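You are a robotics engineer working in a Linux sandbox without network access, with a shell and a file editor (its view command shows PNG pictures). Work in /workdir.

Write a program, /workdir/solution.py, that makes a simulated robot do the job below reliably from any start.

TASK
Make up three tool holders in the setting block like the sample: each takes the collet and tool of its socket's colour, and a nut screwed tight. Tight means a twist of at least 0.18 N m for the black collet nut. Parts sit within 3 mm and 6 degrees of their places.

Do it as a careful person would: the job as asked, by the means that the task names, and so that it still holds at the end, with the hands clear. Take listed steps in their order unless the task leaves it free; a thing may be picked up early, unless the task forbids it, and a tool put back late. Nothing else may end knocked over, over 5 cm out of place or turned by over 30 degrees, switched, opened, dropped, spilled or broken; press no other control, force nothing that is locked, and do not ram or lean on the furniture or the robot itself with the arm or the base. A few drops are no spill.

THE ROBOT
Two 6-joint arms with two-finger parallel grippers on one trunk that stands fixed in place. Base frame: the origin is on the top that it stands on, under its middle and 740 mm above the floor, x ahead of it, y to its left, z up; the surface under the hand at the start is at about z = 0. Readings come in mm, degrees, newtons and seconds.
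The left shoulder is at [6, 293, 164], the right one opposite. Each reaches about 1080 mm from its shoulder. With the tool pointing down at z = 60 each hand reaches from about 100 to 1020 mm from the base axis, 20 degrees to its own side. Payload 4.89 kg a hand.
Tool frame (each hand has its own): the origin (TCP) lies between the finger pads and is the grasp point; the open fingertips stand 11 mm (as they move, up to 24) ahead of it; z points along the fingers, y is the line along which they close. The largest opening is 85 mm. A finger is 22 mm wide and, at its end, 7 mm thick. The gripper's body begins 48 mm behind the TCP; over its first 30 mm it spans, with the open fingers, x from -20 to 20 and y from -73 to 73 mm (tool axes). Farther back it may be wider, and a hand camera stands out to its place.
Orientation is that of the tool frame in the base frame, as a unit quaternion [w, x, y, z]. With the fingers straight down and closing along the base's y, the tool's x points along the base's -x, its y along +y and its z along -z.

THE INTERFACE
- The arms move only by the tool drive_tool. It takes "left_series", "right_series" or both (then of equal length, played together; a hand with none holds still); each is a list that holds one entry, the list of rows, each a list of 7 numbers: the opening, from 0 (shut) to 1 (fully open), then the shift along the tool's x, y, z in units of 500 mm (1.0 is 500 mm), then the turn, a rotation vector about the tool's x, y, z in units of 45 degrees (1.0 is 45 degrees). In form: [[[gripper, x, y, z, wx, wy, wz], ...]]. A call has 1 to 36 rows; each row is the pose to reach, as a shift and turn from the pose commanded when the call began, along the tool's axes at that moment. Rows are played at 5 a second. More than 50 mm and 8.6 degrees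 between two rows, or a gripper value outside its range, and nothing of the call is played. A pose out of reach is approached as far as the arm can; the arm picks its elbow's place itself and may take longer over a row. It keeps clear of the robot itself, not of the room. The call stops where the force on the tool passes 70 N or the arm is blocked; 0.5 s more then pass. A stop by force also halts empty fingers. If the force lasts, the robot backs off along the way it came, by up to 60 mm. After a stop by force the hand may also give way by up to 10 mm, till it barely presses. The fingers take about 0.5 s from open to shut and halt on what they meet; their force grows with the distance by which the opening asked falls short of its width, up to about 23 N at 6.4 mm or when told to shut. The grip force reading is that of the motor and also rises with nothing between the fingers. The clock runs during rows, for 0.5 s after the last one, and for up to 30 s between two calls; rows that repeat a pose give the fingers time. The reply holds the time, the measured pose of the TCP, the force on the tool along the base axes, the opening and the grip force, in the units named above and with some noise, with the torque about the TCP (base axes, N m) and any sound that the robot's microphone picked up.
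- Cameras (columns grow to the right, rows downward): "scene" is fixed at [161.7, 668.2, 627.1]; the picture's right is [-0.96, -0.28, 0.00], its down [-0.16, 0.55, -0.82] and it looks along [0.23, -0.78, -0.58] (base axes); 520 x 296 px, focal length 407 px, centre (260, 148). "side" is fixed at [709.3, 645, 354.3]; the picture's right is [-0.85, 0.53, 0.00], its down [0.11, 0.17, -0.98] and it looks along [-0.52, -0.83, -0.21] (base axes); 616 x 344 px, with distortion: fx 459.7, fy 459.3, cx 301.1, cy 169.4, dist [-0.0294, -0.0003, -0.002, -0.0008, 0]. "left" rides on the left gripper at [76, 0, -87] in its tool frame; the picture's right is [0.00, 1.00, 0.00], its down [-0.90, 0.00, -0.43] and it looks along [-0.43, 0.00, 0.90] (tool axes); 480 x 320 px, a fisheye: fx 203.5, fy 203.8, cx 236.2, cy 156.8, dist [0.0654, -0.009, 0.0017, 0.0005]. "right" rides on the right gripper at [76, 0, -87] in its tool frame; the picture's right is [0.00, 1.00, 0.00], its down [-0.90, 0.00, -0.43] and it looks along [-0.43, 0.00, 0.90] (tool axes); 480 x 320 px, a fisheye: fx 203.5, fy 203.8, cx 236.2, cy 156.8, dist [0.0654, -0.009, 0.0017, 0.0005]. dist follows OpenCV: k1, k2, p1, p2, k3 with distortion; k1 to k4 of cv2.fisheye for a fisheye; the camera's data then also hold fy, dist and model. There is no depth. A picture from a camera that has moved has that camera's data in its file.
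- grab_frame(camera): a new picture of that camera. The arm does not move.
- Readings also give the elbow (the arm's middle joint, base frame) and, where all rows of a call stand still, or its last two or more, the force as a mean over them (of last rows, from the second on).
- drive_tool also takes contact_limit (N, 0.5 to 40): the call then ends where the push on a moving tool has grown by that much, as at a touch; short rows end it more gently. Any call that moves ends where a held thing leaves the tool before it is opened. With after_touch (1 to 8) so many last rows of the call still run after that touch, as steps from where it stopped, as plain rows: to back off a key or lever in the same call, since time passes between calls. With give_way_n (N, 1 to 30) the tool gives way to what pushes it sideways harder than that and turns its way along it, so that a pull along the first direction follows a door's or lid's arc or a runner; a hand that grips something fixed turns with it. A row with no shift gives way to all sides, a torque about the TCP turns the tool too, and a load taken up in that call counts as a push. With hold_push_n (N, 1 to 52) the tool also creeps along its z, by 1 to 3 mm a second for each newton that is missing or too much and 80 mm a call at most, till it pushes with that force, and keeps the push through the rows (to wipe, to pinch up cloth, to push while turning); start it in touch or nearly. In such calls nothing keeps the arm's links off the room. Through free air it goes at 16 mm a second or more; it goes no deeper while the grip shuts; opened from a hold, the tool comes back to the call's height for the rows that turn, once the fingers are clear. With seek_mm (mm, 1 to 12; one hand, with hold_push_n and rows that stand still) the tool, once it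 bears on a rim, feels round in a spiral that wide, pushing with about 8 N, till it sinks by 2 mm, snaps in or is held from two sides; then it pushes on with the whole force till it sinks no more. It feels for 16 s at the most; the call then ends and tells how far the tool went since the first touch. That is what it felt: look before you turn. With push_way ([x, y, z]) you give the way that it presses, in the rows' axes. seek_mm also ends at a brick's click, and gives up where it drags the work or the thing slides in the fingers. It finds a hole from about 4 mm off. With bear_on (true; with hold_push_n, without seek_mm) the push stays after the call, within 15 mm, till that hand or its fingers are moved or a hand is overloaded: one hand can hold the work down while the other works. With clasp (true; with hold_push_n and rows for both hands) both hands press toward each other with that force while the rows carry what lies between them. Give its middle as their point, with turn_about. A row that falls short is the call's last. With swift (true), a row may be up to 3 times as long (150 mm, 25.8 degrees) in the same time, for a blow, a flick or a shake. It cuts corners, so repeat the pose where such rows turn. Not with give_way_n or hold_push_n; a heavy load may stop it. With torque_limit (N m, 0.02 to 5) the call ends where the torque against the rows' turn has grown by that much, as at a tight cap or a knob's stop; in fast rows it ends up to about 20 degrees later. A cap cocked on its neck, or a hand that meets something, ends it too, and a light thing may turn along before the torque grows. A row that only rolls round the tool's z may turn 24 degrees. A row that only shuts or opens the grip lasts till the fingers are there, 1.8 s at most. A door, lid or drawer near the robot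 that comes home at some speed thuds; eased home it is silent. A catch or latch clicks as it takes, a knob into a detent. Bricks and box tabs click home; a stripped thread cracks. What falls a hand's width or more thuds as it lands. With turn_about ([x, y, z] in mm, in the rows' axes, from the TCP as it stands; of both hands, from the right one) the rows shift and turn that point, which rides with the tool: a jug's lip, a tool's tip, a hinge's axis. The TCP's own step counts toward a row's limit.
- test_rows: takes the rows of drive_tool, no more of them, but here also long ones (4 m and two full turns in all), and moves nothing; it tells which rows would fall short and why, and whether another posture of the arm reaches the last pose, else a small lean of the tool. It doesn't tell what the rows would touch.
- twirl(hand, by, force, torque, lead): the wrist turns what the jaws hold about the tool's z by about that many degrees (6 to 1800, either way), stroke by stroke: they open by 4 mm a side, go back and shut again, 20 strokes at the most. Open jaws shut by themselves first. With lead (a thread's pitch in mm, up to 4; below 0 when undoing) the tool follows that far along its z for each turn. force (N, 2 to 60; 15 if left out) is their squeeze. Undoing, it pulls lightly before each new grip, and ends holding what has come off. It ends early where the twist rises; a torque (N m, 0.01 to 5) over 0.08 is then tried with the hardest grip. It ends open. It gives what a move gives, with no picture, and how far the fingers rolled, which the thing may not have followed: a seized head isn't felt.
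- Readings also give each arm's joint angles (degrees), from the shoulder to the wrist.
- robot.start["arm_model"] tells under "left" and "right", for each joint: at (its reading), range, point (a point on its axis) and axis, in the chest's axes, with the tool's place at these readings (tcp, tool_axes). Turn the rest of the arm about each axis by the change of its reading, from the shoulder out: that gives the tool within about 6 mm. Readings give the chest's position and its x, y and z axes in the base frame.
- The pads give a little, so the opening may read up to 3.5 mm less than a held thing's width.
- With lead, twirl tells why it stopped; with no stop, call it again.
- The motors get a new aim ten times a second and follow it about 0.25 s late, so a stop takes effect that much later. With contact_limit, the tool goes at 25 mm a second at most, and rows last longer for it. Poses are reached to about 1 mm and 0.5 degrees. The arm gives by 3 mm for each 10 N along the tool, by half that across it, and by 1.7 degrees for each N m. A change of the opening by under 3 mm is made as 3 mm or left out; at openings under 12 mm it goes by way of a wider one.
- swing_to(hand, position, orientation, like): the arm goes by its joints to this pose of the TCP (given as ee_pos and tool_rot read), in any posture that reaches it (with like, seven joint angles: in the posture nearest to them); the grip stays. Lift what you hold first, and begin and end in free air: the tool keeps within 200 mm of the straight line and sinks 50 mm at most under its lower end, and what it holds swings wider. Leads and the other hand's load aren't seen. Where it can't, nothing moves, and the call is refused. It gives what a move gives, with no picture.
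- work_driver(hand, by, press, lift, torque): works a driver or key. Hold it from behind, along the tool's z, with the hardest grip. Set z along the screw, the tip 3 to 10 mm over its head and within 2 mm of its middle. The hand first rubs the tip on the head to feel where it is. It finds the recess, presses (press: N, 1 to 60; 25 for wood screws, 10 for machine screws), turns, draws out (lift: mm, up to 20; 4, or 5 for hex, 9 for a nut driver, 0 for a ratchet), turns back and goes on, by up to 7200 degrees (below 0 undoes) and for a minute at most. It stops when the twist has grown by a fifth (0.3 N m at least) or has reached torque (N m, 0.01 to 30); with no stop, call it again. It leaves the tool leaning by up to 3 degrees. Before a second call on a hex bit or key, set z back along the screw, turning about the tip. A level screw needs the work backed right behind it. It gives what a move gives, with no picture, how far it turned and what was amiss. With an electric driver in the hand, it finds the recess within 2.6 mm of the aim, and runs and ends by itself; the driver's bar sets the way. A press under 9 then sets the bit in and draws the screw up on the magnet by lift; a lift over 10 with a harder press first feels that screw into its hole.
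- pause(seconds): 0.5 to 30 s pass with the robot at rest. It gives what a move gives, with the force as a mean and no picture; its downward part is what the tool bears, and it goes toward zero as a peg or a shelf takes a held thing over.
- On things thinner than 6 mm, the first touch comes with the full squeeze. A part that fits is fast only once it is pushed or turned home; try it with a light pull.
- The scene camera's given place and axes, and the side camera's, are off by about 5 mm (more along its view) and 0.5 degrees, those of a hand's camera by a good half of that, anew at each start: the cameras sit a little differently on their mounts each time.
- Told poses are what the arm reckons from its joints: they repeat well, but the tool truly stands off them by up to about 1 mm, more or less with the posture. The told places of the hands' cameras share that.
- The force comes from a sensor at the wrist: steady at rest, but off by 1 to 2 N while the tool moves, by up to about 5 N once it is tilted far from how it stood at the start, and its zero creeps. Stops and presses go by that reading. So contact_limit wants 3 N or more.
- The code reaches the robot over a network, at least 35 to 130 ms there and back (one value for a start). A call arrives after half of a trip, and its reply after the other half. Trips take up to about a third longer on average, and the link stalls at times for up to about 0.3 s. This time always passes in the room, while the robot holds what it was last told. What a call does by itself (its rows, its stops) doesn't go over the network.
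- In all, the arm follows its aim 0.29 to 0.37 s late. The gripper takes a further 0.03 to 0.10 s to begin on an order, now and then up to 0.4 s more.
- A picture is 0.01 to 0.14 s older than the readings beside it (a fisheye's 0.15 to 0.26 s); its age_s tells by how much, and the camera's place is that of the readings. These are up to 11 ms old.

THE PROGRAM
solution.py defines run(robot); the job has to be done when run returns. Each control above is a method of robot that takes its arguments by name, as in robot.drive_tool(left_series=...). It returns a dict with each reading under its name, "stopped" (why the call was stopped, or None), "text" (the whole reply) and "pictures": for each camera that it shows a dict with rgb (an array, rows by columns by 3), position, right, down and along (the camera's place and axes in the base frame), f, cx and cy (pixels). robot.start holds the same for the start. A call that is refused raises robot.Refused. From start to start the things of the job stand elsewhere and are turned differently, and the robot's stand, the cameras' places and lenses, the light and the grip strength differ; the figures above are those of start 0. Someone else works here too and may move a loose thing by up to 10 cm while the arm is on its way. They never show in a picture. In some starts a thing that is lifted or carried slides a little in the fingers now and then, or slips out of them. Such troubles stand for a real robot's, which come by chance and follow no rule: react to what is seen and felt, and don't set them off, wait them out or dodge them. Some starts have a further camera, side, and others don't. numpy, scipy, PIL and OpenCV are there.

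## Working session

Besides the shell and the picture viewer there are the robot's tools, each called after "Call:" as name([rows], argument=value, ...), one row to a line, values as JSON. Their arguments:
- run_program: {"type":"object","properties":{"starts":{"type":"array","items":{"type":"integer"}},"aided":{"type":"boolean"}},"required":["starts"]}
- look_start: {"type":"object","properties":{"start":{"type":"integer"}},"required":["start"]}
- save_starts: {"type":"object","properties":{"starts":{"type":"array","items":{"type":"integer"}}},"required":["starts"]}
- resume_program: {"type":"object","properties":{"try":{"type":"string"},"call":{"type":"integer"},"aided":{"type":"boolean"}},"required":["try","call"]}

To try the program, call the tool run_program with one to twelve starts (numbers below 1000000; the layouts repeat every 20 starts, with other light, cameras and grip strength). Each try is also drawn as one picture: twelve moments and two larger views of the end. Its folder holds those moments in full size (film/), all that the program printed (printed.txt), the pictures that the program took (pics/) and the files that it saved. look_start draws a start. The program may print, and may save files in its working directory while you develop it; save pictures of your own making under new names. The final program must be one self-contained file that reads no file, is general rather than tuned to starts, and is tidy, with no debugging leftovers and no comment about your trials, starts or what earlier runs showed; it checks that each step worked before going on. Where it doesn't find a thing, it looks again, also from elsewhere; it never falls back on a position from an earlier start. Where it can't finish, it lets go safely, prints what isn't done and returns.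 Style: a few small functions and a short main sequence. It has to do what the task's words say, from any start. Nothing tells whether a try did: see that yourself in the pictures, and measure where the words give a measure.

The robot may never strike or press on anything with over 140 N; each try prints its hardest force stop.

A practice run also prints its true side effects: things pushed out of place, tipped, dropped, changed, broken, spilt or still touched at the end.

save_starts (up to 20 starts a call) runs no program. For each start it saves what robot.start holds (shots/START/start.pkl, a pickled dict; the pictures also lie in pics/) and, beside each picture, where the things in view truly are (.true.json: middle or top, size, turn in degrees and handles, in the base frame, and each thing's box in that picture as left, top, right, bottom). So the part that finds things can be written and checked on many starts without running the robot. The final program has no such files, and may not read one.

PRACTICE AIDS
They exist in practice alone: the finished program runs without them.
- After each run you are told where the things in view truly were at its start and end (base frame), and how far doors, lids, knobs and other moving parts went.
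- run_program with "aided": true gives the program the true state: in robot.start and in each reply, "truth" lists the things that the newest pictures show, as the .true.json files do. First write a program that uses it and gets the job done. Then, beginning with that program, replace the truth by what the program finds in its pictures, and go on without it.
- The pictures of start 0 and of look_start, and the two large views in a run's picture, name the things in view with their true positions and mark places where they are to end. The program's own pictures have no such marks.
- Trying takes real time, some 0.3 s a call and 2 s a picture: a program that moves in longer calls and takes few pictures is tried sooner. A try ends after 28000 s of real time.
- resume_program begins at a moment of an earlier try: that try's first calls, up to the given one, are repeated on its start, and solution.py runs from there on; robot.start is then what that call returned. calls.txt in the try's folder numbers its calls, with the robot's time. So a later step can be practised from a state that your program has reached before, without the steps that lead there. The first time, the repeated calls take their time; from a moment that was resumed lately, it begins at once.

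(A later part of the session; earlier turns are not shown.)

View /workdir/runs/034_start706/film.png

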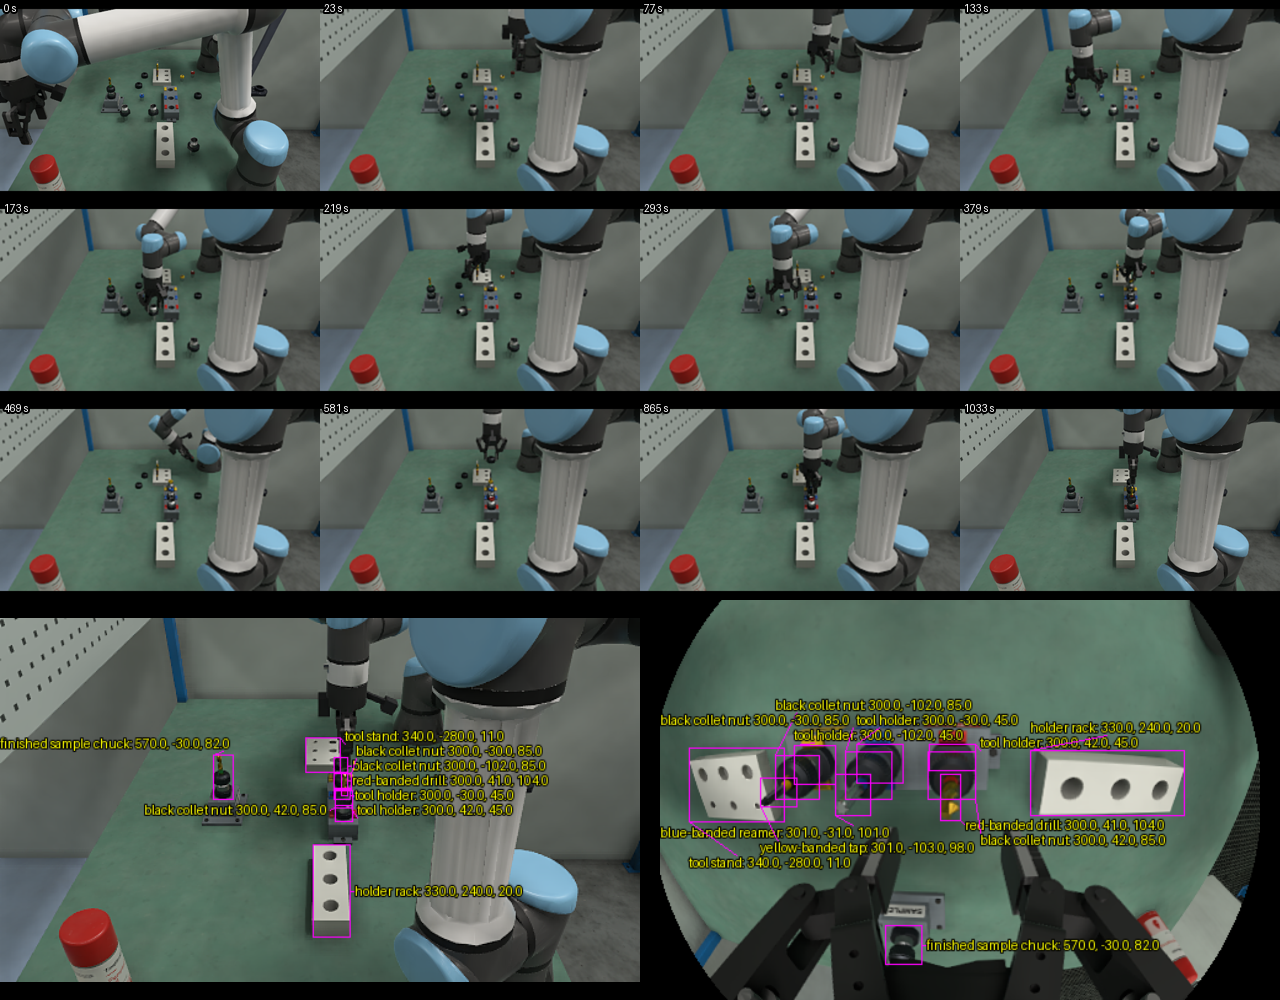

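```bash
cd /workdir && cat src/b_arm.py
```

```text
# ---------------------------------------------------------------- driving an arm

class Arm:
    def __init__(self, robot, hand):
        self.robot, self.hand, self.reply = robot, hand, robot.start
        self.opening, self.held = 85, None
        self.aim = self.measured()

    def read(self, name):
        return self.reply[f'{self.hand}_{name}']

    def measured(self):
        return np.array(self.read('ee_pos'), float), Rotation.from_quat(np.roll(self.read('tool_rot'), -1)).as_matrix()

    @property
    def pose(self):
        origin, axes = self.aim
        return np.r_[origin, heading(axes[:, 1]) - 90, np.degrees(np.arctan2(axes[2, 0], -axes[2, 2]))]

    def series(self, poses):
        origin, axes = self.aim
        rows = [[self.opening / 85, *(axes.T @ (p - origin) / 500), *Rotation.from_matrix(axes.T @ r).as_rotvec(degrees=True) / 45]
                for p, r in map(frame, poses)]
        return {f'{self.hand}_series': [np.array(rows).tolist()]}

    def reaches(self, poses):
        return 'fall short' not in self.robot.test_rows(**self.series(poses))['text']

    def lag(self):
        return np.linalg.norm(self.measured()[0] - self.aim[0])

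    def drive(self, poses, **options):
        """Plays the poses as rows; says whether they all ran."""
        self.reply = self.robot.drive_tool(**self.series(poses), **options)
        self.aim = frame(poses[-1])
        if not self.reply['stopped'] and self.lag() > 4:
            self.reply = self.robot.pause(seconds=1)
        arrived = not self.reply['stopped'] and self.lag() < 8
        if self.reply['stopped'] or (self.lag() > 4 and np.linalg.norm(self.read('wrist_force')) < 8):
            self.aim = self.measured()
        return arrived

    def rest(self):
        """Lets the hand come to rest in free air, and goes on from where it then is."""
        self.reply = self.robot.pause(seconds=0.5)
        self.aim = self.measured()

    def follow(self, poses, step=45, rest=0, **options):
        way = spaced([self.pose, *poses], step) + [poses[-1]] * rest
        return all(self.drive(way[i:i + 22], **options) for i in range(0, len(way), 22))

    def move(self, *poses, **options):
        if not self.follow(poses, **options):
            raise Trouble((self.reply['stopped'] or 'the arm fell short').split('): ')[-1].split(';')[0])

    def settle(self, pose):
        """Moves to the pose, and takes out what the joints fall short by."""
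        self.move(pose, rest=2)
        miss = pose[:2] - self.measured()[0][:2]
        if np.hypot(*miss) > 0.35:
            self.move(pose + np.r_[0.7 * miss, 0, 0, 0], rest=2)

    def touch(self, pose, step=3):
        """Moves to the pose or until it meets something; says whether it got there."""
        return self.follow([pose], step=step, contact_limit=5)

    def seek(self):
        """Presses down and feels round for a hole."""
        self.drive([self.pose] * 3, hold_push_n=8, seek_mm=5, push_way=(-self.aim[1][2]).tolist())
        self.aim = self.measured()

    def twirl(self, by, **options):
        """Turns what lies between the fingers; gives by how many degrees."""
        self.reply = self.robot.twirl(hand=self.hand, by=by, **options)
        self.aim = self.measured()
        return np.copysign(self.reply['fingers rolled'], by)

    def check_hold(self):
        if self.read('grip_width') < PINCHES[self.held.kind].width - 3:
            raise Trouble(f'the {self.held.kind} has slipped out')

    def grip(self, opening):
        self.opening = opening
        self.drive([self.pose] * 2)
        return self.read('grip_width')


# ---------------------------------------------------------------- finding a clear way

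HUB = np.array([400.0, -150, 300, 0, 0])


@dataclass
class Room:
    """What stands in the way of the right arm: things, the walls round the bench, and the robot itself."""
    things: list = field(default_factory=list)
    fitted: list = field(default_factory=list)
    bench: np.ndarray = field(default_factory=lambda: np.array([[-np.inf] * 2, [np.inf] * 2]))
    body: np.ndarray = field(default_factory=MAST.copy)

    def all(self, *kinds):
        return [thing for thing in self.things if thing.kind in kinds]

    def fixtures(self):
        return [thing for thing in self.things if thing.kind not in PINCHES]

    def loose(self):
        return [part for part in self.all(*PINCHES) if part not in self.fitted]

    def missing(self, names):
        return list((Counter(names) - Counter(thing.name for thing in self.things)).elements())

    def on_bench(self, points, margin=0):
        return np.all((self.bench[0] + margin < points[..., :2]) & (points[..., :2] < self.bench[1] - margin), axis=-1)

    def clearance(self, pose, hand, but=()):
        """The least room to spare at this pose; the hand is given as balls in the tool frame."""
        inner, outer, joints = arm_balls('right', pose)
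        hand = placed(hand, pose)
        links = np.vstack([inner[7:], outer])
        whole = np.vstack([hand, links])
        walls = min((whole[:, 1] - whole[:, 3]).min() - self.bench[0, 1], self.bench[1, 0] - 30 - (whole[:, 0] + whole[:, 3]).max())
        far = min(joints, walls - 20, ball_gap(hand, inner) - 30, ball_gap(outer[9:], inner[:15]) - 35, ball_gap(links, self.body) - 15)
        if far < 0:
            return far
        near = np.vstack([hand, outer + [0, 0, 0, 22]])
        return min(far + 15, (hand[:, 2] - hand[:, 3]).min() + 1.5, ball_gap(hand, ARM_BASE), ball_gap(hand, self.body) - 3,
                   *(thing.gap(near) for thing in self.things if thing not in but))

    def direct_ways(self, start, goal, hand):
        """Yields clear ways, shortest first, each as three legs: up, across and down."""
        first, last = self.clearance(start, hand), self.clearance(goal, hand)
        lifts = (0, 25, 55, 100, 160)
        for up, down, bulge in sorted(itertools.product(lifts, lifts, (0, 70, -90, 150)), key=lambda detour: np.abs(detour).sum()):
            across = sweep('right', raised(start, up), raised(goal, down), bulge)
            poses = spaced([start, *across, goal], 20)
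            if all(self.clearance(poses[i], hand) > min(14, first + 4 * i - 1, last + 4 * (len(poses) - 1 - i) - 1)
                   for i in sorted(range(len(poses)), key=lambda i: i % 5)):
                yield [across[:1]] * (up > 0) + [across] + [[goal]] * (down > 0)

    def ways(self, start, goal, hand):
        yield from self.direct_ways(start, goal, hand)
        for there, on in zip(self.direct_ways(start, HUB, hand), self.direct_ways(HUB, goal, hand)):
            yield there + on


def hand_with(opening, held):
    """Balls that fill the hand and the held part, which may have slid down in the fingers, or swung round if held askew."""
    if not held:
        return hand_balls(opening)
    swing = (0, 0, 0, held.lying * (np.linalg.norm(held.middle) + held.length / 2))
    return np.vstack([hand_balls(opening), held.balls(), chain(held.foot, held.at(0, 0, -15), 5, 3), swing])


def best_first(options, clearance, ample=8):
    """Yields the clear ones of the (cost, option) pairs, cheapest first; room short of ample adds to the cost."""
    queue = [(cost, i, False, option) for i, (cost, option) in enumerate(options)]
    heapq.heapify(queue)
    while queue:
        cost, i, checked, option = heapq.heappop(queue)
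        if checked:
            yield option
        elif (spare := clearance(option)) > 0:
            heapq.heappush(queue, (cost + max(0, ample - spare), i, True, option))


def travel(arm, room, goal, *onward):
    """Takes the hand to the goal if it can get there and on through the further poses; says whether it did."""
    for legs in itertools.islice(room.ways(arm.pose, goal, hand_with(arm.opening, arm.held)), 2):
        if arm.reaches([*itertools.chain(*legs), *onward]):
            for leg in legs:
                arm.move(*leg)
            return True
    return False


def travel_to_any(arm, room, options):
    for poses in itertools.islice(options, 12):
        if travel(arm, room, *poses):
            return poses
    raise Trouble('there is no clear way')


# ---------------------------------------------------------------- grasps

# Where a part is held for fitting: its width there, the height on it, and how low on it a finger may reach.
Pinch = namedtuple('Pinch', 'width height lowest')
PINCHES = {'holder': Pinch(28, 65, 50.5), 'collet': Pinch(22, 28, 18.5), 'nut': Pinch(38, 17, 7),
           'tap': Pinch(8, 58, 38), 'reamer': Pinch(10, 58, 38), 'drill': Pinch(12, 58, 38)}
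Grasp = namedtuple('Grasp', 'height depth spin tilt shift fits')
MOST_TILT, PAD_EDGE = 56, 8


def grasp_pose(part, grasp):
    """The hand's pose, with the fingertips past the part's axis but off the ground; and the width between the pads."""
    yaw = part.bearing + grasp.spin
    axes = frame([0, 0, 0, yaw, grasp.tilt])[1]
    tips = part.at(0, 0, grasp.height) + axes @ [grasp.shift, 0, grasp.depth]
    tips[2] = max(tips[2], max(0, part.bottom) + 1 + 11 * abs(axes[2, 0]))
    x, y, z = ((part.surface() - tips) @ axes).T
    y = np.append(y[(abs(x) < 11) & (z < 0)], 0)
    return np.r_[tips + axes @ [0, (y.min() + y.max()) / 2, -fingertip(np.ptp(y))], yaw, grasp.tilt], np.ptp(y)


def fitting_grasps(part):
    """Yields the grasps in which a part can go into its place, each with a cost; the camera must see a tool from its side."""
    width, height, lowest = PINCHES[part.kind]
    if part.lean <= 8:
        turns = [(spin, tilt, tilt, abs(tilt)) for spin in range(0, 360, 15) for tilt in range(-45, 1 if part.kind in TOOLS.values() else 46, 15)]
    else:
        slants = [(min(45, part.lean) + more, abs(more)) for more in (0, -7, 7, -15)]
        turns = [(90 - 90 * side, side * (part.lean - slant), slant, cost) for side in (1, -1) for slant, cost in slants]
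    for (spin, tilt, slant, cost), shift in itertools.product(turns, (0, -5, 5, -PAD_EDGE, PAD_EDGE)):
        depth = (height - lowest - 11 * abs(np.sin(np.radians(slant)))) / np.cos(np.radians(slant))
        grasp = Grasp(height, np.clip(depth, 3.5, 20), spin, tilt, shift, True)
        if abs(tilt) < 62 and abs(grasp_pose(part, grasp)[1] - width) < 3:
            yield 0.1 * cost + 0.4 * abs(shift) + 20 * (abs(shift) == PAD_EDGE), grasp


def moving_grasps(part):
    """Yields grasps that only serve to move or turn a fallen part, across it, from end to end or askew, each with a cost."""
    middle = part.length / 2
    holds = [(middle, depth, spin, 0) for depth in (7, 20) for spin in range(0, 360, 15)]
    holds += [(height, 5, spin, 0) for height in np.linspace(6, part.length - 6, 4) for spin in (0, 180)]
    holds += [(middle, 20, spin, shift) for spin in (90, 270) for shift in (-6, 6)]
    for (height, depth, spin, shift), tilt in itertools.product(holds * bool(part.lean > 8), range(-60, 61, 15)):
        _, closing, along = part.axes[:, 2] @ frame([0, 0, 0, part.bearing + spin, tilt])[1]
        cost = 6 * along + 30 * (along > 0.8) + 10 * abs(closing) * (spin % 90 > 0) + 0.2 * abs(closing) * (20 - depth)
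        yield cost + 0.1 * abs(height - middle) + (tilt / 45) ** 4 + 0.4 * abs(shift), Grasp(height, depth, spin, tilt, shift, False)


def resting_tilt(held):
    """The hand's tilt that brings the held part nearest to a way in which it can rest: upright if it can be."""
    def cost(tilt):
        pose = [0, 0, 0, 0, tilt]
        part, fingers = held.carried(*frame(pose)), placed(hand_balls(30), pose)
        leans = LYING[part.kind] if part.kind in TOOLS.values() else (0, *LYING[part.kind], 180)
        return (min(abs(part.lean - lean) + 0.15 * lean for lean in leans) + 0.02 * abs(tilt)
                + 2 * max(0, part.bottom - (fingers[:, 2] - fingers[:, 3]).min()))

    return min(range(-MOST_TILT, MOST_TILT + 1), key=cost)


def upright_tilt(held):
    return np.degrees(np.arctan2(held.axes[0, 2], -held.axes[2, 2]))


def put_pose(held, target, yaw):
    """The hand's pose, at this yaw, that stands the held part upright on the target."""
    turns = np.array([0, 0, 0, yaw, upright_tilt(held)])
    return np.r_[target.foot - frame(turns)[1] @ held.foot, turns[3:]]


def standing_up(part, pose):
    """The hand's poses, from this grasp on, that stand a lying part up on its foot."""
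    held, poses = part.seen_from(*frame(pose)), []
    for tilt in np.linspace(pose[4], upright_tilt(held), 9)[1:]:
        tilted = held.carried(*frame([0, 0, 0, pose[3], tilt]))
        poses.append(np.r_[(part.foot - tilted.foot)[:2], part.bottom + 1 - tilted.bottom, pose[3], tilt])
    return poses


def put_yaws(held, target):
    """Yaws for putting the part down, each with a cost; a holder's flats should face the socket's keys."""
    if held.kind != 'holder':
        return [(yaw, 0) for yaw in range(0, 360, 15)]
    upright = frame(put_pose(held, target, 0))[1] @ held.axes
    fitting = heading(target.axes[:, 0]) - heading(upright[:, 0])
    return [(fitting + spin, 30 * (spin % 180 > 0)) for spin in range(0, 360, 20)]
```

```bash
cd /workdir && cat src/e_job.py
```

```text
# ---------------------------------------------------------------- looking

SURVEY = [(400, -100, 320, 0, 0), (500, -400, 320, 0, 0), (340, -400, 300, 0, 20), (230, -200, 300, 30, 20),
          (230, 160, 320, 0, 0), (480, 190, 300, 0, 0), (520, 200, 300, 0, -20)]
WIDER_SURVEY = [(300, -560, 260, -30, 15), (620, -480, 260, 0, 0), (640, -150, 260, 0, 0), (600, 150, 260, 20, 0),
                (400, 310, 260, 60, -20), (250, 300, 260, 90, 0), (200, 40, 260, 30, 30), (260, -220, 240, 60, 30)]
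CAMERA = np.array([76.0, 0, -87])


class Eye:
    """The camera on the right hand."""

    def __init__(self, arm, room):
        self.arm, self.room, self.mount = arm, room, np.zeros(6)

    def look(self):
        arm = self.arm
        arm.rest()
        links = np.vstack([*arm_balls('right', arm.pose)[:2], self.room.body]) + [0, 0, 0, 12]
        hand = placed(hand_balls(arm.read('grip_width')), arm.pose)
        hand[hand[:, 3] > 10, 3] += 5
        return View(arm.robot.grab_frame(camera='right')['pictures']['right'], np.vstack([hand, links]), self.mount)

    def look_from(self, places):
        """A view from each place that the hand can get to; a place is a list of poses to choose from."""
        self.arm.opening = 85
        return [self.look() for poses in places if any(travel(self.arm, self.room, np.array(pose, float)) for pose in poses)]

    def survey(self, poses):
        """A view from each pose, or from beside it where a wall is in the way."""
        hand, shifts = hand_balls(85), [(0, 0), (0, 60), (-60, 0), (0, 120)]
        choices = ([np.add(pose, [*shift, 0, 0, 0]) for shift in shifts] for pose in poses)
        return self.look_from((pose for pose in poses if self.room.clearance(pose, hand) > 0) for poses in choices)

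    def look_round(self, point, distance):
        """Slanting views of the point from three sides."""
        def poses(side):
            for swerve, slope, twist, farther in itertools.product((0, -30, 30, -60, 60, 180), (28, 45), (0, -60, 60), (0, 60)):
                camera = point + turn('z', side + swerve) @ turn('y', -slope) @ UP * (distance + farther)
                turns = [side + swerve + twist, 0]
                pose = np.r_[camera - frame([0, 0, 0, *turns])[1] @ CAMERA, turns]
                if self.room.clearance(pose, hand_balls(85)) > 12:
                    yield pose

        outward = heading(point - SHOULDERS['right']) - 20
        return self.look_from(itertools.islice(poses(outward + side), 6) for side in (110, 0, -110))


def find_fixtures(eye, room):
    """Finds the bench, the block and what else stands about, and the camera's mount; gives the views taken."""
    views = []
    for poses in (SURVEY, WIDER_SURVEY):
        views += eye.survey(poses)
        room.bench = bench_bounds(views)
        discover(views, room, FIXTURES)
        if len(room.all('socket')) == 3:
            break
    else:
        raise Trouble('the setting block is not to be seen')
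    for kind, distance in (('stand', 220), ('socket', 260)):
        if room.all(kind):
            views += eye.look_round(np.mean([thing.foot for thing in room.all(kind)], axis=0) + 45 * UP, distance)
    eye.mount, room.things = calibrate(views, room.all('socket'))
    discover(views, room, FIXTURES)
    return views


def find_parts(eye, room, views):
    """Takes stock from the views, and looks farther for as long as parts are missing; at last a faint likeness will do."""
    take_stock(views, room)
    for poses in (SURVEY, WIDER_SURVEY):
        if room.missing(PARTS):
            views = views + eye.survey(poses)
            take_stock(views, room)
    discover(views, room, PARTS, GROUNDS, FAINT_MATCH)


# ---------------------------------------------------------------- picking up

HOVER, NEAR, LIFT = 115, 55, 60


def turn_cost(arm, pose):
    return abs(wrapped(pose[3] - wrist_polar('right', pose)[2]) - wrapped(arm.pose[3] - wrist_polar('right', arm.pose)[2])) / 200


def grasp_clearance(room, part, grasp, opening):
    """The least room to spare while the hand comes in, shuts and lifts."""
    (pose, width), hand = grasp_pose(part, grasp), hand_balls(opening)
    spare = room.clearance(pose, hand, [part])
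    later = [(backed(pose, HOVER), hand), (backed(pose, 30), hand), (pose, hand_balls(width)), (raised(pose, LIFT), hand_balls(width))]
    return min([spare] + [room.clearance(*state, [part]) for state in later if spare > 0])


def clear_grasps(arm, room, part, variety):
    """Yields the best clear grasps for each turn of the hand, those for fitting first, each with the opening for it."""
    def options(grasps):
        for cost, grasp in grasps:
            pose, width = grasp_pose(part, grasp)
            cost += turn_cost(arm, pose) + variety * chance.random()
            yield from ((cost + 0.2 * (18 - play), (grasp, width + play)) for play in (18, 8) if width + play <= 85)

    chance = np.random.default_rng(variety)
    for grasps in (fitting_grasps, moving_grasps):
        offered = set()
        for grasp, opening in best_first(options(grasps(part)), lambda option: grasp_clearance(room, part, *option)):
            if (sort := (grasp.spin, grasp.tilt, abs(grasp.shift) == PAD_EDGE)) not in offered:
                offered.add(sort)
                yield grasp, opening


def can_deliver(arm, room, part, grasp, target):
    pose, width = grasp_pose(part, grasp)
    held, others = part.seen_from(*frame(pose)), replace(room, things=[thing for thing in room.things if thing is not part])
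    return any(next(others.ways(raised(pose, LIFT), above, hand_with(width, held)), None)
               for above, _ in itertools.islice(put_options(arm, others, held, target), 3))


def hover_over(arm, room, part, target, variety):
    """Takes the open hand over the part for the best grasp, if possible one that also suits the target."""
    options = clear_grasps(arm, room, part, variety)
    best = list(itertools.islice(options, 10))
    suitable = (option for option in best if target and option[0].fits and can_deliver(arm, room, part, option[0], target))
    for grasp, arm.opening in itertools.chain(suitable, best, itertools.islice(options, 60)):
        pose, _ = grasp_pose(part, grasp)
        if travel(arm, room, backed(pose, HOVER), backed(pose, -8), raised(pose, LIFT)):
            return grasp
    room.things.remove(part)
    raise Trouble(f'there is no clear grasp of the {part.kind}')


def approach(eye, part, target, variety):
    """Brings the hand close to the part, looking at it on the way, until the looks agree; gives the grasp."""
    def confirmed(views):
        before, _ = grasp_pose(part, grasp)
        refit(views, room, part)
        change = grasp_pose(part, grasp)[0] - before
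        return np.linalg.norm(change[:3]) < 4 and abs(wrapped(change[3])) < 7

    arm, room = eye.arm, eye.room
    sides = eye.look_round(part.middle, 190) if part.lean > 8 or part.bottom > 6 or variety else []
    if sides:
        refit(sides, room, part, fit_fallen)
    for _ in range(4):
        grasp = hover_over(arm, room, part, target, variety)
        if confirmed(views := sides + [eye.look()]):
            arm.move(backed(grasp_pose(part, grasp)[0], NEAR))
            if confirmed(views + [eye.look()]):
                return grasp
    raise Trouble(f'the {part.kind} does not keep still')


def lift(arm, room, steps):
    """Goes through the steps as far as there is room, and from there straight up."""
    def is_clear(step):
        poses = [step, raised(step, LIFT)]
        return all(room.clearance(pose, hand_balls(arm.read('grip_width'))) > 0 for pose in poses) and arm.reaches(poses)

    way = [arm.pose, *itertools.takewhile(is_clear, steps)]
    arm.move(*way, raised(way[-1], LIFT), step=20)


def pick(eye, part, target, variety):
    """Lifts the part; says whether it is held in a way that allows fitting it."""
    arm, grasp = eye.arm, approach(eye, part, target, variety)
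    pose, width = grasp_pose(part, grasp)
    eye.room.things.remove(part)
    arm.touch(pose, step=5)
    if np.linalg.norm(arm.pose[:3] - pose[:3]) > (6 if part.lying else 3):
        raise Trouble(f'the fingers met something on the way to the {part.kind}')
    if not (width - 3 if grasp.fits else 4) < arm.grip(0) < width + (3 if grasp.fits else 9):
        raise Trouble(f'the fingers missed the {part.kind}')
    arm.held = part.seen_from(*arm.measured())
    arm.held.foot[1] -= arm.held.at(0, 0, grasp.height)[1]
    would_swing = part.kind == 'holder' and part.lying and grasp.fits
    lift(arm, eye.room, standing_up(part, arm.pose) if would_swing else [])
    return grasp.fits


# ---------------------------------------------------------------- putting down

# The height of a fitted part's foot; above that: where it is let go of, has surely entered its hole, and is carried in.
Seat = namedtuple('Seat', 'height release entered approach')
SEATS = {'holder': Seat(8, 1, 25, 64), 'collet': Seat(60, 6, 16, 44), 'nut': Seat(78, 0, 11, 86),
         'tap': Seat(60, 1, 27, 66), 'reamer': Seat(60, 1, 27, 66), 'drill': Seat(60, 1, 27, 66)}


def put_options(arm, room, held, target):
    """Yields the clear ways to put the held part in its place, each as the poses of approach and release."""
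    seat, hand, options = SEATS[held.kind], hand_balls(PINCHES[held.kind].width + 12), []
    for yaw, cost in put_yaws(held, target):
        pose = put_pose(held, target, yaw)
        if abs(pose[4]) < MOST_TILT:
            options.append((cost + turn_cost(arm, pose), (raised(pose, seat.approach), raised(pose, seat.release))))
    return best_first(options, lambda poses: min(room.clearance(pose, hand) for pose in poses))


def insert(arm, pose):
    """Lowers the held part to the pose, feeling for the hole if it catches; says whether it went all the way."""
    seat = SEATS[arm.held.kind]
    arm.settle(raised(pose, arm.pose[2] - pose[2]))
    for _ in range(2):
        if not arm.touch(raised(arm.pose, pose[2] - arm.pose[2])) and arm.pose[2] > pose[2] + 1.5:
            arm.check_hold()
            arm.seek()
        arm.check_hold()
        if arm.pose[2] - pose[2] + seat.release < seat.entered:
            return arm.pose[2] < pose[2] + 1.5
    raise Trouble(f'the {arm.held.kind} does not go in')


def let_go(arm, rise):
    arm.held = None
    arm.grip(min(85, arm.read('grip_width') + 12))
    arm.move(raised(arm.pose, rise))


def inspect(views, room, target):
    """Enters what stands in the target's place: as fitted if it is down in its seat, else as a loose part."""
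    scorer = Scorer([view for view in views if view.shows(target.mark)], room, target)
    found = scorer.fit(best_spin(scorer, target), freedoms(target, 0, 6))
    spin = wrapped(heading(found.thing.axes[:, 0]) - heading(target.axes[:, 0]), 180)
    if found.match > LEAST_MATCH:
        seated = found.thing.foot[2] - target.foot[2] < (3 if target.kind == 'holder' else 7) and abs(spin) < 20
        room.things.append(target if seated else found.thing)
        room.fitted += [target] * bool(seated)


def put(eye, target):
    arm, room = eye.arm, eye.room
    _, pose = travel_to_any(arm, room, put_options(arm, room, arm.held, target))
    all_the_way = insert(arm, pose)
    let_go(arm, 70)
    if all_the_way and Scorer([eye.look()], room, target).rate(target).match > LEAST_MATCH:
        room.things.append(target)
        room.fitted.append(target)
    else:
        inspect(eye.look_round(target.mark, 200), room, target)


def set_down(arm, room):
    """Puts the held part on a spot of the bench that leaves room to take it up again."""
    def clearance(poses):
        part = arm.held.carried(*frame(poses[1]))
        regrasp = grasp_pose(part, Grasp(part.length / 2, 0, 0, part.lean - 45 if part.lying else 0, 0, False))[0]
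        if min(room.clearance(pose, hand_balls(85)) for pose in (poses[0], raised(poses[1], 10), backed(regrasp, 20), backed(regrasp, HOVER))) < 10:
            return 0
        return min(thing.gap(placed(hand_with(85, arm.held), pose)) for thing in room.things for pose in (poses[1], regrasp))

    tilt = resting_tilt(arm.held)
    height = -arm.held.carried(*frame([0, 0, 0, 0, tilt])).bottom
    poses = [np.array([x, y, height, yaw, tilt]) for x in range(200, 600, 50) for y in range(-500, 250, 50) for yaw in range(0, 360, 60)]
    options = [(abs(np.linalg.norm(pose[:2] - arm.pose[:2]) - 100) / 20 + turn_cost(arm, pose), (raised(pose, LIFT), pose)) for pose in poses]
    _, pose = travel_to_any(arm, room, best_first(options, clearance, 40))
    arm.touch(raised(pose, -4), step=4)
    let_go(arm, LIFT)


def free_hand(arm, room):
    """Lifts a low hand as far as the walls allow, and puts down what it holds."""
    bare, hand = replace(room, things=[]), hand_balls(arm.opening)
    rise = max(rise * (arm.pose[2] < 150 and bare.clearance(raised(arm.pose, rise), hand) > 0) for rise in (15, 30, 45, LIFT))
    if arm.held and arm.read('grip_width') > 3:
        arm.follow([raised(arm.pose, rise)])
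        set_down(arm, room)
    else:
        let_go(arm, rise)


def recover(eye, target):
    """Frees the hand, then finds the parts anew."""
    arm, room = eye.arm, eye.room
    free_hand(arm, room)
    if room.missing(PARTS):
        place = np.r_[arm.pose[:2], 20]
        views = eye.look_round(place, 260)
        if np.linalg.norm(place - target.foot) < 130 and target.name in room.missing(PARTS):
            inspect(views, room, target)
        find_parts(eye, room, views)


def fetch(eye, target, variety):
    """Brings the best placed part to the target; if a loose neighbour hems it in, moves that aside instead."""
    arm, room = eye.arm, eye.room
    parts = [part for part in room.loose() if part.name == target.name]
    if not parts:
        raise Trouble(f'no {target.kind} is to be seen')
    part = min(parts, key=lambda part: np.linalg.norm(part.foot - target.foot) + 300 * part.lying)
    if not any(clear_grasps(arm, room, part, variety)):
        for other in sorted(room.loose(), key=lambda other: other.gap(part.balls())):
            if other is not part and other.gap(part.balls()) < 40 and any(clear_grasps(arm, room, other, variety)):
                pick(eye, other, None, variety)
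                return set_down(arm, room)
    if pick(eye, part, target, variety) and next(put_options(arm, room, arm.held, target), None):
        put(eye, target)
    else:
        set_down(arm, room)


def fit_part(eye, target):
    """Seats a part of the target's kind and colour; after a mishap it looks round and tries again."""
    for attempt in range(15):
        try:
            if attempt:
                recover(eye, target)
            if target not in eye.room.fitted:
                fetch(eye, target, attempt)
        except Trouble as trouble:
            print(f'Trying again: {trouble}')
        if target in eye.room.fitted:
            return
    raise Trouble(f'the {target.kind} could not be fitted')


# ---------------------------------------------------------------- tightening

TWIST, PITCH, THREAD_TURNS = 0.32, 1.5, 3


def tighten(arm, room, nut):
    """Screws the nut down until the wrist feels the twist; if that comes too early, backs it off and starts again."""
    arm.opening, turned = 52, 0
    above = np.r_[nut.at(0, 0, 120), 0, 0]
    travel_to_any(arm, room, [(above, raised(above, -90))])
    for _ in range(6):
        grip = np.r_[nut.at(0, 0, 31 - PITCH * np.clip(turned / 360, 0, THREAD_TURNS)), arm.pose[3], 0]
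        arm.move(grip, step=5, contact_limit=8)
        arm.settle(grip)
        turned += arm.twirl(600, lead=PITCH, torque=TWIST)
        felt = arm.reply['stopped'] or ''
        if 'torque' in felt or 'too hard' in felt:
            if turned > 180 * THREAD_TURNS:
                return arm.move(raised(arm.pose, 30), *sweep('right', raised(arm.pose, 30), above))
            turned += arm.twirl(-turned - 90, lead=-PITCH)
            arm.grip(52)
    raise Trouble('the nut does not get tight')


# ---------------------------------------------------------------- the job

PARKED = np.array([-105.0, 870, 350, 110, 0])


def park_left_arm(robot):
    arm = Arm(robot, 'left')
    arm.move(*sweep('left', arm.pose, PARKED))
    return np.vstack(arm_balls('left', PARKED)[:2])


def plan(sockets):
    """The places to fill, in order; holders and collets go in first, while no tool stands in the hand's way."""
    def place(kind, socket):
        return Thing(kind, socket.at(0, 0, SEATS[kind].height), socket.axes, None if kind in ('holder', 'nut') else socket.colour)

    sockets = sorted(sockets, key=lambda socket: COLOURS.index(socket.colour))
    return ([place(kind, socket) for kind in ('holder', 'collet') for socket in sockets]
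            + [place(kind, socket) for socket in sockets for kind in (TOOLS[socket.colour], 'nut')])


def give_up(arm, room, reason, left):
    print(f'Not done, as {reason}. Still to fit or tighten:', ', '.join(' '.join(filter(None, name[::-1])) for name in left))
    try:
        free_hand(arm, room)
    except Trouble as trouble:
        print(f'The hand could not be freed: {trouble}')


def run(robot):
    arm, room, left = Arm(robot, 'right'), Room(), list(PARTS)
    eye = Eye(arm, room)
    try:
        room.body = np.vstack([MAST, park_left_arm(robot)])
        find_parts(eye, room, find_fixtures(eye, room))
        for target in plan(room.all('socket')):
            fit_part(eye, target)
            if target.kind == 'nut':
                tighten(arm, room, target)
            left.remove(target.name)
        print('All three tool holders are made up and tight.')
    except (Trouble, robot.Refused) as trouble:
        give_up(arm, room, trouble, left)
```

```bash
cd /workdir && cat src/z_dev.py; cat build.sh; awk '{printf "%s:%s:%s ", $1,$2,substr($4,1,2)} END{print ""}' runs/034_start706/calls.txt | fold -w 220; ls runs/034_start706/pics | head -3;  ls runs/034_start706/pics | wc -l
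```

```text
# ================================================================ development only
import pickle, sys, time, traceback
np.set_printoptions(suppress=True, linewidth=200, formatter={'float_kind': lambda x: '%.1f' % x})
SHOTS, OPT = [], dict(twirl=True, kinds=None, drop=0, drop_kinds=None, tilt=(0, 40))
#OPT
def log(*a): print(*[round(float(x), 2) if isinstance(x, (float, np.floating)) else x for x in a])
def truth_of(t):
    key = {'holder': 'tool holder', 'collet': '%s collet' % t.colour, 'nut': 'nut'}.get(t.kind, t.kind)
    c = [x for x in LAST.get('truth') or [] if key in x['name']]
    if not c: return ''
    x = min(c, key=lambda x: np.linalg.norm(x['centre'] - t.middle))
    return ' [err %s true tilt %s yaw %s]' % (t.middle - x['centre'], x['tilt'], x['yaw'])
def desc(t): return '%s%s %s lean %.0f hd %.0f' % (t.kind, '/' + t.colour if t.colour else '', t.foot, t.lean, heading(t.axes[:, 2 if t.lying else 0]))
def hook(owner, name):
    def deco(f):
        old = getattr(owner, name) if owner else globals()[name]
        new = lambda *a, **k: f(old, *a, **k)
        setattr(owner, name, new) if owner else globals().__setitem__(name, new)
    return deco
@hook(Eye, 'look')
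def _(old, self):
    aim = self.arm.aim[0]; v = old(self); LAST['drift'] = max(LAST.get('drift', 0), np.linalg.norm(aim - self.arm.aim[0])); fr = sys._getframe(2)
    SHOTS.append(dict(v.picture, tag=fr.f_code.co_name, truth=LAST.get('truth'), pose=self.arm.measured(), width=self.arm.read('grip_width'), clock=self.arm.reply['clock'], mount=self.mount,
                      room=[(t.kind, t.foot.copy(), t.axes.copy(), t.colour) for t in self.room.things], bench=self.room.bench, fitted=len(self.room.fitted), call=LAST['calls'],
                      held=self.arm.held and (self.arm.held.kind, self.arm.held.foot.copy(), self.arm.held.axes.copy(), self.arm.held.colour)))
    return v
@hook(None, 'refit')
def _(old, views, room, part, *a):
    t = time.time(); r = old(views, room, part, *a)
    log('   refit #%d' % (len(SHOTS) - 1), desc(part), 'm', Scorer(views[-1:], room, part).rate(part).match, truth_of(part), 'real %.0f' % (time.time() - t)); return r
@hook(None, 'hover_over')
def _(old, arm, room, part, *a):
    t = time.time(); g = old(arm, room, part, *a); log('PICK', desc(part), grasp_pose(part, g)[0], 'fits %s' % np.array(g[2:5]) if g.fits else 'MOVING %s' % np.array(g[:5], float), 'open', arm.opening, 't', arm.reply['clock'], 'real %.0f' % (time.time() - t)); return g
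@hook(None, 'take_stock')
def _(old, views, room):
    before = list(room.things); t = time.time(); old(views, room)
    log('STOCK #%d' % (len(SHOTS) - 1), len(views), 'views, real %.0f' % (time.time() - t), 'gone', [desc(t) for t in before if t not in room.things], 'missing', room.missing(PARTS))
    for t in room.things:
        if t not in before: log('     new', desc(t), Scorer(nearest_views(views, t.mark), room, t).rate(t).match)
@hook(None, 'find_fixtures')
def _(old, eye, room):
    v = old(eye, room); log('FIX', len(v), eye.mount, room.bench.ravel(), [desc(t) for t in room.things]); return v
@hook(None, 'insert')
def _(old, arm, pose):
    if abs(pose[4]) > 35 and OPT.get('held'): arm.robot.grab_frame(camera='right'); log('   held', truth_of(arm.held.carried(*arm.measured())), 'way', frame(arm.pose)[1][:, 2] * 10)
    log('   insert', arm.held.kind, pose, 'call', LAST['calls']); r = old(arm, pose); log('      in', r, arm.pose - pose); return r
@hook(None, 'set_down')
def _(old, arm, room):
    old(arm, room); log('   SET DOWN at', arm.pose)
@hook(None, 'inspect')
def _(old, views, room, target):
    sc = Scorer([view for view in views if view.shows(target.mark)], room, target); f = sc.fit(best_spin(sc, target), freedoms(target, 0, 6)); old(views, room, target)
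    log('   inspect #%d' % (len(SHOTS) - 1), target in room.fitted, desc(f.thing), 'm', f.match, truth_of(f.thing))
@hook(Arm, 'drive')
def _(old, self, poses, **k):
    ok = old(self, poses, **k)
    if not ok: log('   STOP', (self.reply['stopped'] or 'short').split('): ')[-1][:40], 'at', self.pose, 'aim', poses[-1], 'F', np.array(self.read('wrist_force')), 'w', self.read('grip_width'), 't', self.reply['clock'], 'call', LAST['calls'])
    return ok
@hook(None, 'tighten')
def _(old, *a):
    if OPT['twirl']: old(*a)
@hook(None, 'plan')
def _(old, sockets):
    return [t for t in old(sockets) if not OPT['kinds'] or t.kind in OPT['kinds']]
DROPPED = []
@hook(None, 'put')
def _(old, eye, target):
    arm, rng = eye.arm, LAST['rng']
    if target not in DROPPED and (not OPT['drop_kinds'] or target.kind in OPT['drop_kinds']):
        DROPPED.append(target)
        if rng.random() < OPT['drop']:
            if rng.random() < 0.4:
                above, _ = next(put_options(arm, eye.room, arm.held, target)); legs = next(eye.room.ways(arm.pose, above, hand_with(0, arm.held)), [])
                way = spaced([arm.pose, *itertools.chain(*legs)], 20); arm.move(*way[:rng.integers(1, len(way) + 1)])
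            p = arm.pose + [0, 0, 0, 0, rng.uniform(*OPT['tilt']) * rng.choice([-1, 1])]
            if eye.room.clearance(p, hand_with(0, arm.held)) > 3 and arm.reaches([p]): arm.move(p)
            arm.grip(arm.read('grip_width') + 8); arm.held = None; log('DROP', target.kind, arm.pose); arm.follow([raised(arm.pose, 30)]); arm.opening = 0
            raise Trouble('dropped on purpose')
    return old(eye, target)
LAST = {'calls': 0}
class Spy:
    def __init__(self, robot): self.robot = robot
    def __getattr__(self, name):
        if name in ('drive_tool', 'pause', 'test_rows'): LAST['calls'] += 1
        return getattr(self.robot, name)
    def grab_frame(self, **k):
        LAST['calls'] += 1; r = self.robot.grab_frame(**k); LAST['truth'] = r.get('truth'); return r
    def twirl(self, **k):
        LAST['calls'] += 1; r = self.robot.twirl(**k); log('   TWIRL', r['stopped'], r['fingers rolled'], r['strokes'], r['right_ee_pos']); return r
@hook(None, 'run')
def _(old, robot):
    t = time.time(); LAST['rng'] = np.random.default_rng(int(robot.start['pictures']['scene']['rgb'].sum()))
    out, sys.stdout = sys.stdout, open('log.txt', 'w', buffering=1)
    try: old(Spy(robot))
    except Exception: print('CRASH', traceback.format_exc())
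    finally:
        pickle.dump(SHOTS, open('shots.pkl', 'wb'))
        sys.stdout = out
        L = list(open('log.txt'))
        print(sum(l.startswith('Trying') for l in L), 'retries', ''.join(l[:110].rstrip() + ' ' for l in L if l.startswith(('Not', 'All', 'CRASH'))), 'drift %.1f' % LAST.get('drift', 0), 'real %.0f' % (time.time() - t))
#!/bin/bash
# ./build.sh final | ./build.sh "OPT.update(...)"
cd /workdir/src
if [ "$1" = final ]; then cat a_shapes.py b_arm.py c_sight.py d_find.py e_job.py > ../solution.py
else cat a_shapes.py b_arm.py c_sight.py d_find.py e_job.py > ../solution.py; python -c "
import sys; open('../solution.py','a').write(open('z_dev.py').read().replace('#OPT',sys.argv[1]))" "$1"; fi
python -m py_compile ../solution.py && wc -l ../solution.py
1:5.2:dr 2:6.2:dr 3:6.3:te 4:7.8:dr 5:8.9:pa 6:9.0:gr 7:9.2:te 8:11.6:dr 9:12.7:pa 10:12.8:gr 11:12.9:te 12:14.5:dr 13:15.6:pa 14:15.7:gr 15:16.1:te 16:18.0:dr 17:19.1:pa 18:19.2:gr 19:19.3:te 20:21.9:dr 21:23.0:pa 22:23
.1:gr 23:23.3:te 24:25.2:dr 25:26.3:pa 26:26.4:gr 27:26.6:te 28:28.0:dr 29:29.1:pa 30:29.1:gr 31:56.0:te 32:59.8:dr 33:60.9:pa 34:60.9:gr 35:61.1:te 36:64.7:dr 37:65.8:pa 38:65.9:gr 39:66.1:te 40:69.7:dr 41:70.7:pa 42:70
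.8:gr 43:71.1:te 44:71.2:te 45:71.3:te 46:71.5:te 47:71.6:te 48:71.8:te 49:71.9:te 50:72.0:te 51:72.2:te 52:72.3:te 53:72.5:te 54:72.6:te 55:72.7:te 56:77.1:dr 57:78.2:pa 58:78.3:gr 59:78.4:te 60:82.0:dr 61:83.1:pa 62:83
.2:gr 63:113.3:te 64:114.8:dr 65:115.9:pa 66:116.0:gr 67:117.3:dr 68:118.4:pa 69:118.5:gr 70:121.9:dr 71:123.2:dr 72:124.7:dr 73:125.9:dr 74:127.0:dr 75:127.2:te 76:127.3:te 77:127.5:te 78:127.6:te 79:127.8:te 80:132.8:d
r 81:133.8:pa 82:133.9:gr 83:134.1:te 84:136.3:dr 85:137.4:pa 86:137.4:gr 87:137.7:te 88:141.2:dr 89:142.3:pa 90:142.4:gr 91:147.3:te 92:147.5:te 93:147.7:te 94:147.8:te 95:148.0:te 96:152.8:dr 97:153.9:pa 98:154.0:gr 99
:154.1:te 100:156.3:dr 101:157.4:pa 102:157.5:gr 103:157.7:te 104:161.2:dr 105:162.3:pa 106:162.4:gr 107:164.2:te 108:165.3:dr 109:166.4:pa 110:166.5:gr 111:168.0:dr 112:169.1:pa 113:169.1:gr 114:172.6:dr 115:174.0:dr 11
6:175.5:dr 117:175.7:te 118:178.1:dr 119:179.0:dr 120:180.4:dr 121:181.8:dr 122:187.0:dr 123:193.7:dr 124:194.9:dr 125:196.0:dr 126:197.1:pa 127:197.2:gr 128:198.3:te 129:200.7:dr 130:201.8:pa 131:201.8:gr 132:203.1:dr 1
33:204.2:pa 134:204.3:gr 135:207.6:dr 136:209.0:dr 137:210.6:dr 138:210.7:te 139:212.6:dr 140:213.7:dr 141:214.7:dr 142:214.8:te 143:218.8:dr 144:219.9:pa 145:220.0:gr 146:220.2:te 147:223.8:dr 148:224.8:pa 149:224.9:gr 
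150:225.1:te 151:228.7:dr 152:229.8:pa 153:229.9:gr 154:233.7:te 155:233.8:te 156:234.0:te 157:234.2:te 158:234.3:te 159:239.5:dr 160:240.5:dr 161:241.6:pa 162:241.6:gr 163:241.8:te 164:244.0:dr 165:245.1:pa 166:245.2:gr
 167:245.4:te 168:248.9:dr 169:250.0:pa 170:250.1:gr 171:251.9:te 172:253.1:dr 173:254.2:pa 174:254.2:gr 175:255.7:dr 176:256.8:pa 177:256.9:gr 178:260.3:dr 179:261.7:dr 180:263.3:dr 181:263.4:te 182:265.8:dr 183:266.8:d
r 184:268.1:dr 185:269.5:dr 186:274.7:dr 187:276.1:dr 188:277.2:dr 189:278.3:pa 190:278.4:gr 191:278.7:te 192:278.9:te 193:279.0:te 194:279.2:te 195:279.3:te 196:284.3:dr 197:285.4:pa 198:285.5:gr 199:285.6:te 200:287.8:
dr 201:288.9:pa 202:289.0:gr 203:289.2:te 204:292.8:dr 205:293.9:pa 206:294.0:gr 207:295.9:te 208:299.8:dr 209:300.9:pa 210:301.0:gr 211:302.5:dr 212:303.6:pa 213:303.7:gr 214:307.3:dr 215:308.7:dr 216:308.8:te 217:308.9
:te 218:309.0:te 219:309.1:te 220:309.1:te 221:309.2:te 222:309.3:te 223:312.3:dr 224:312.4:te 225:313.8:dr 226:314.8:dr 227:316.2:dr 228:317.5:dr 229:322.6:dr 230:340.0:dr 231:341.6:dr 232:342.8:dr 233:342.9:te 234:346.
5:dr 235:347.6:pa 236:347.6:gr 237:347.9:te 238:351.4:dr 239:352.5:pa 240:352.6:gr 241:352.8:te 242:356.4:dr 243:357.5:pa 244:357.6:gr 245:359.4:te 246:361.6:dr 247:362.7:pa 248:362.8:gr 249:364.1:dr 250:365.2:pa 251:365
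.3:gr 252:368.6:dr 253:370.0:dr 254:371.5:dr 255:371.8:te 256:373.3:dr 257:374.3:dr 258:375.7:dr 259:379.1:dr 260:380.4:dr 261:381.6:dr 262:382.7:pa 263:382.8:gr 264:383.8:te 265:385.3:dr 266:386.4:pa 267:386.5:gr 268:38
7.8:dr 269:388.9:pa 270:389.0:gr 271:392.3:dr 272:393.7:dr 273:395.3:dr 274:395.6:te 275:397.1:dr 276:398.1:dr 277:399.4:dr 278:402.8:dr 279:404.6:dr 280:405.8:dr 281:406.9:pa 282:406.9:gr 283:409.1:te 284:411.1:dr 285:4
12.2:pa 286:412.3:gr 287:413.6:dr 288:414.6:pa 289:414.7:gr 290:416.1:dr 291:417.2:dr 292:417.4:te 293:417.6:te 294:417.7:te 295:422.7:dr 296:423.8:pa 297:423.9:gr 298:424.1:te 299:426.3:dr 300:427.3:pa 301:427.4:gr 302:
427.6:te 303:431.2:dr 304:432.3:pa 305:432.4:gr 306:435.5:te 307:439.5:dr 308:440.6:pa 309:440.6:gr 310:440.9:te 311:443.7:dr 312:444.8:pa 313:444.9:gr 314:445.1:te 315:450.3:dr 316:451.4:pa 317:451.5:gr 318:454.4:te 319
:456.9:dr 320:458.2:pa 321:458.3:gr 322:459.7:dr 323:460.8:pa 324:460.9:gr 325:464.1:dr 326:465.0:dr 327:466.6:dr 328:469.1:te 329:472.9:dr 330:474.0:dr 331:478.0:dr 332:479.2:dr 333:480.4:dr 334:481.8:dr 335:482.9:dr 33
6:483.1:te 337:485.2:dr 338:486.3:pa 339:486.4:gr 340:486.6:te 341:490.2:dr 342:491.3:pa 343:491.4:gr 344:491.6:te 345:495.1:dr 346:496.2:pa 347:496.3:gr 348:498.2:te 349:498.4:te 350:498.5:te 351:498.7:te 352:498.9:te 3
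53:499.0:te 354:499.2:te 355:499.3:te 356:499.5:te 357:499.6:te 358:499.8:te 359:500.0:te 360:500.1:te 361:503.7:dr 362:504.8:pa 363:504.9:gr 364:505.1:te 365:508.7:dr 366:509.8:pa 367:509.8:gr 368:511.1:te 369:512.9:dr 
370:513.9:pa 371:514.0:gr 372:515.4:dr 373:516.5:pa 374:516.6:gr 375:519.7:dr 376:521.1:dr 377:522.7:dr 378:523.1:te 379:526.4:dr 380:527.4:dr 381:528.8:dr 382:530.1:dr 383:533.5:dr 384:534.9:dr 385:536.0:dr 386:537.1:pa
 387:537.2:gr 388:538.3:te 389:540.5:dr 390:541.6:pa 391:541.7:gr 392:543.0:dr 393:544.0:pa 394:544.1:gr 395:547.5:dr 396:548.8:dr 397:550.4:dr 398:550.7:te 399:552.3:dr 400:553.3:dr 401:554.6:dr 402:556.0:dr 403:561.2:d
r 404:562.6:dr 405:563.7:dr 406:564.8:pa 407:564.9:gr 408:566.7:te 409:568.3:dr 410:569.4:pa 411:569.5:gr 412:570.8:dr 413:571.8:pa 414:571.9:gr 415:575.0:dr 416:577.1:dr 417:578.7:dr 418:578.8:te 419:580.6:dr 420:581.6:
dr 421:582.9:dr 422:584.3:dr 423:589.5:dr 424:591.6:dr 425:593.0:dr 426:594.2:dr 427:595.3:pa 428:595.4:gr 429:595.6:te 430:598.8:dr 431:603.1:dr 432:604.5:dr 433:646.7:tw 434:648.3:dr 435:649.7:dr 436:651.1:dr 437:700.2
:tw 438:702.0:dr 439:703.2:te 440:705.2:dr 441:706.2:pa 442:706.3:gr 443:707.6:dr 444:708.7:pa 445:708.8:gr 446:712.0:dr 447:713.3:dr 448:714.9:dr 449:715.4:te 450:716.6:dr 451:719.0:dr 452:719.9:dr 453:721.3:dr 454:722.
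6:dr 455:727.8:dr 456:729.2:dr 457:730.4:dr 458:731.4:pa 459:731.5:gr 460:733.8:te 461:735.8:dr 462:736.9:pa 463:737.0:gr 464:738.3:dr 465:739.4:pa 466:739.5:gr 467:742.6:dr 468:744.0:dr 469:745.5:dr 470:745.7:te 471:747
.7:dr 472:748.6:dr 473:750.0:dr 474:751.4:dr 475:756.6:dr 476:759.0:dr 477:760.2:dr 478:761.4:dr 479:762.5:pa 480:762.6:gr 481:762.7:te 482:764.4:dr 483:768.8:dr 484:770.1:dr 485:812.6:tw 486:813.6:dr 487:814.9:dr 488:81
6.3:dr 489:864.6:tw 490:866.2:dr 491:867.2:te 492:869.2:dr 493:870.3:pa 494:870.4:gr 495:871.7:dr 496:872.8:pa 497:872.9:gr 498:876.2:dr 499:877.8:dr 500:879.4:dr 501:879.6:te 502:882.0:dr 503:883.0:dr 504:884.3:dr 505:8
85.7:dr 506:890.9:dr 507:892.2:dr 508:893.4:dr 509:894.5:pa 510:894.6:gr 511:896.7:te 512:899.3:dr 513:900.4:pa 514:900.5:gr 515:901.8:dr 516:902.9:pa 517:903.0:gr 518:906.1:dr 519:907.7:dr 520:909.3:dr 521:909.4:te 522:
912.0:dr 523:913.4:dr 524:914.7:dr 525:919.9:dr 526:922.2:dr 527:923.4:dr 528:924.5:dr 529:925.6:pa 530:925.7:gr 531:925.9:te 532:927.6:dr 533:932.0:dr 534:933.3:dr 535:934.7:dr 536:977.5:tw 537:979.1:dr 538:980.5:dr 539
:981.8:dr 540:1030.9:tw 541:1032.7:dr 
000_left.json
000_left.png
000_right.json
176
```

```bash
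cd /workdir && cmp solution.py old/final_034.py && cat > solution.py <<'EOF'
def run(robot):
    print(robot.start['stopped'])
    print(robot.start['text'][:900])
EOF
```

```text
(no output)
```

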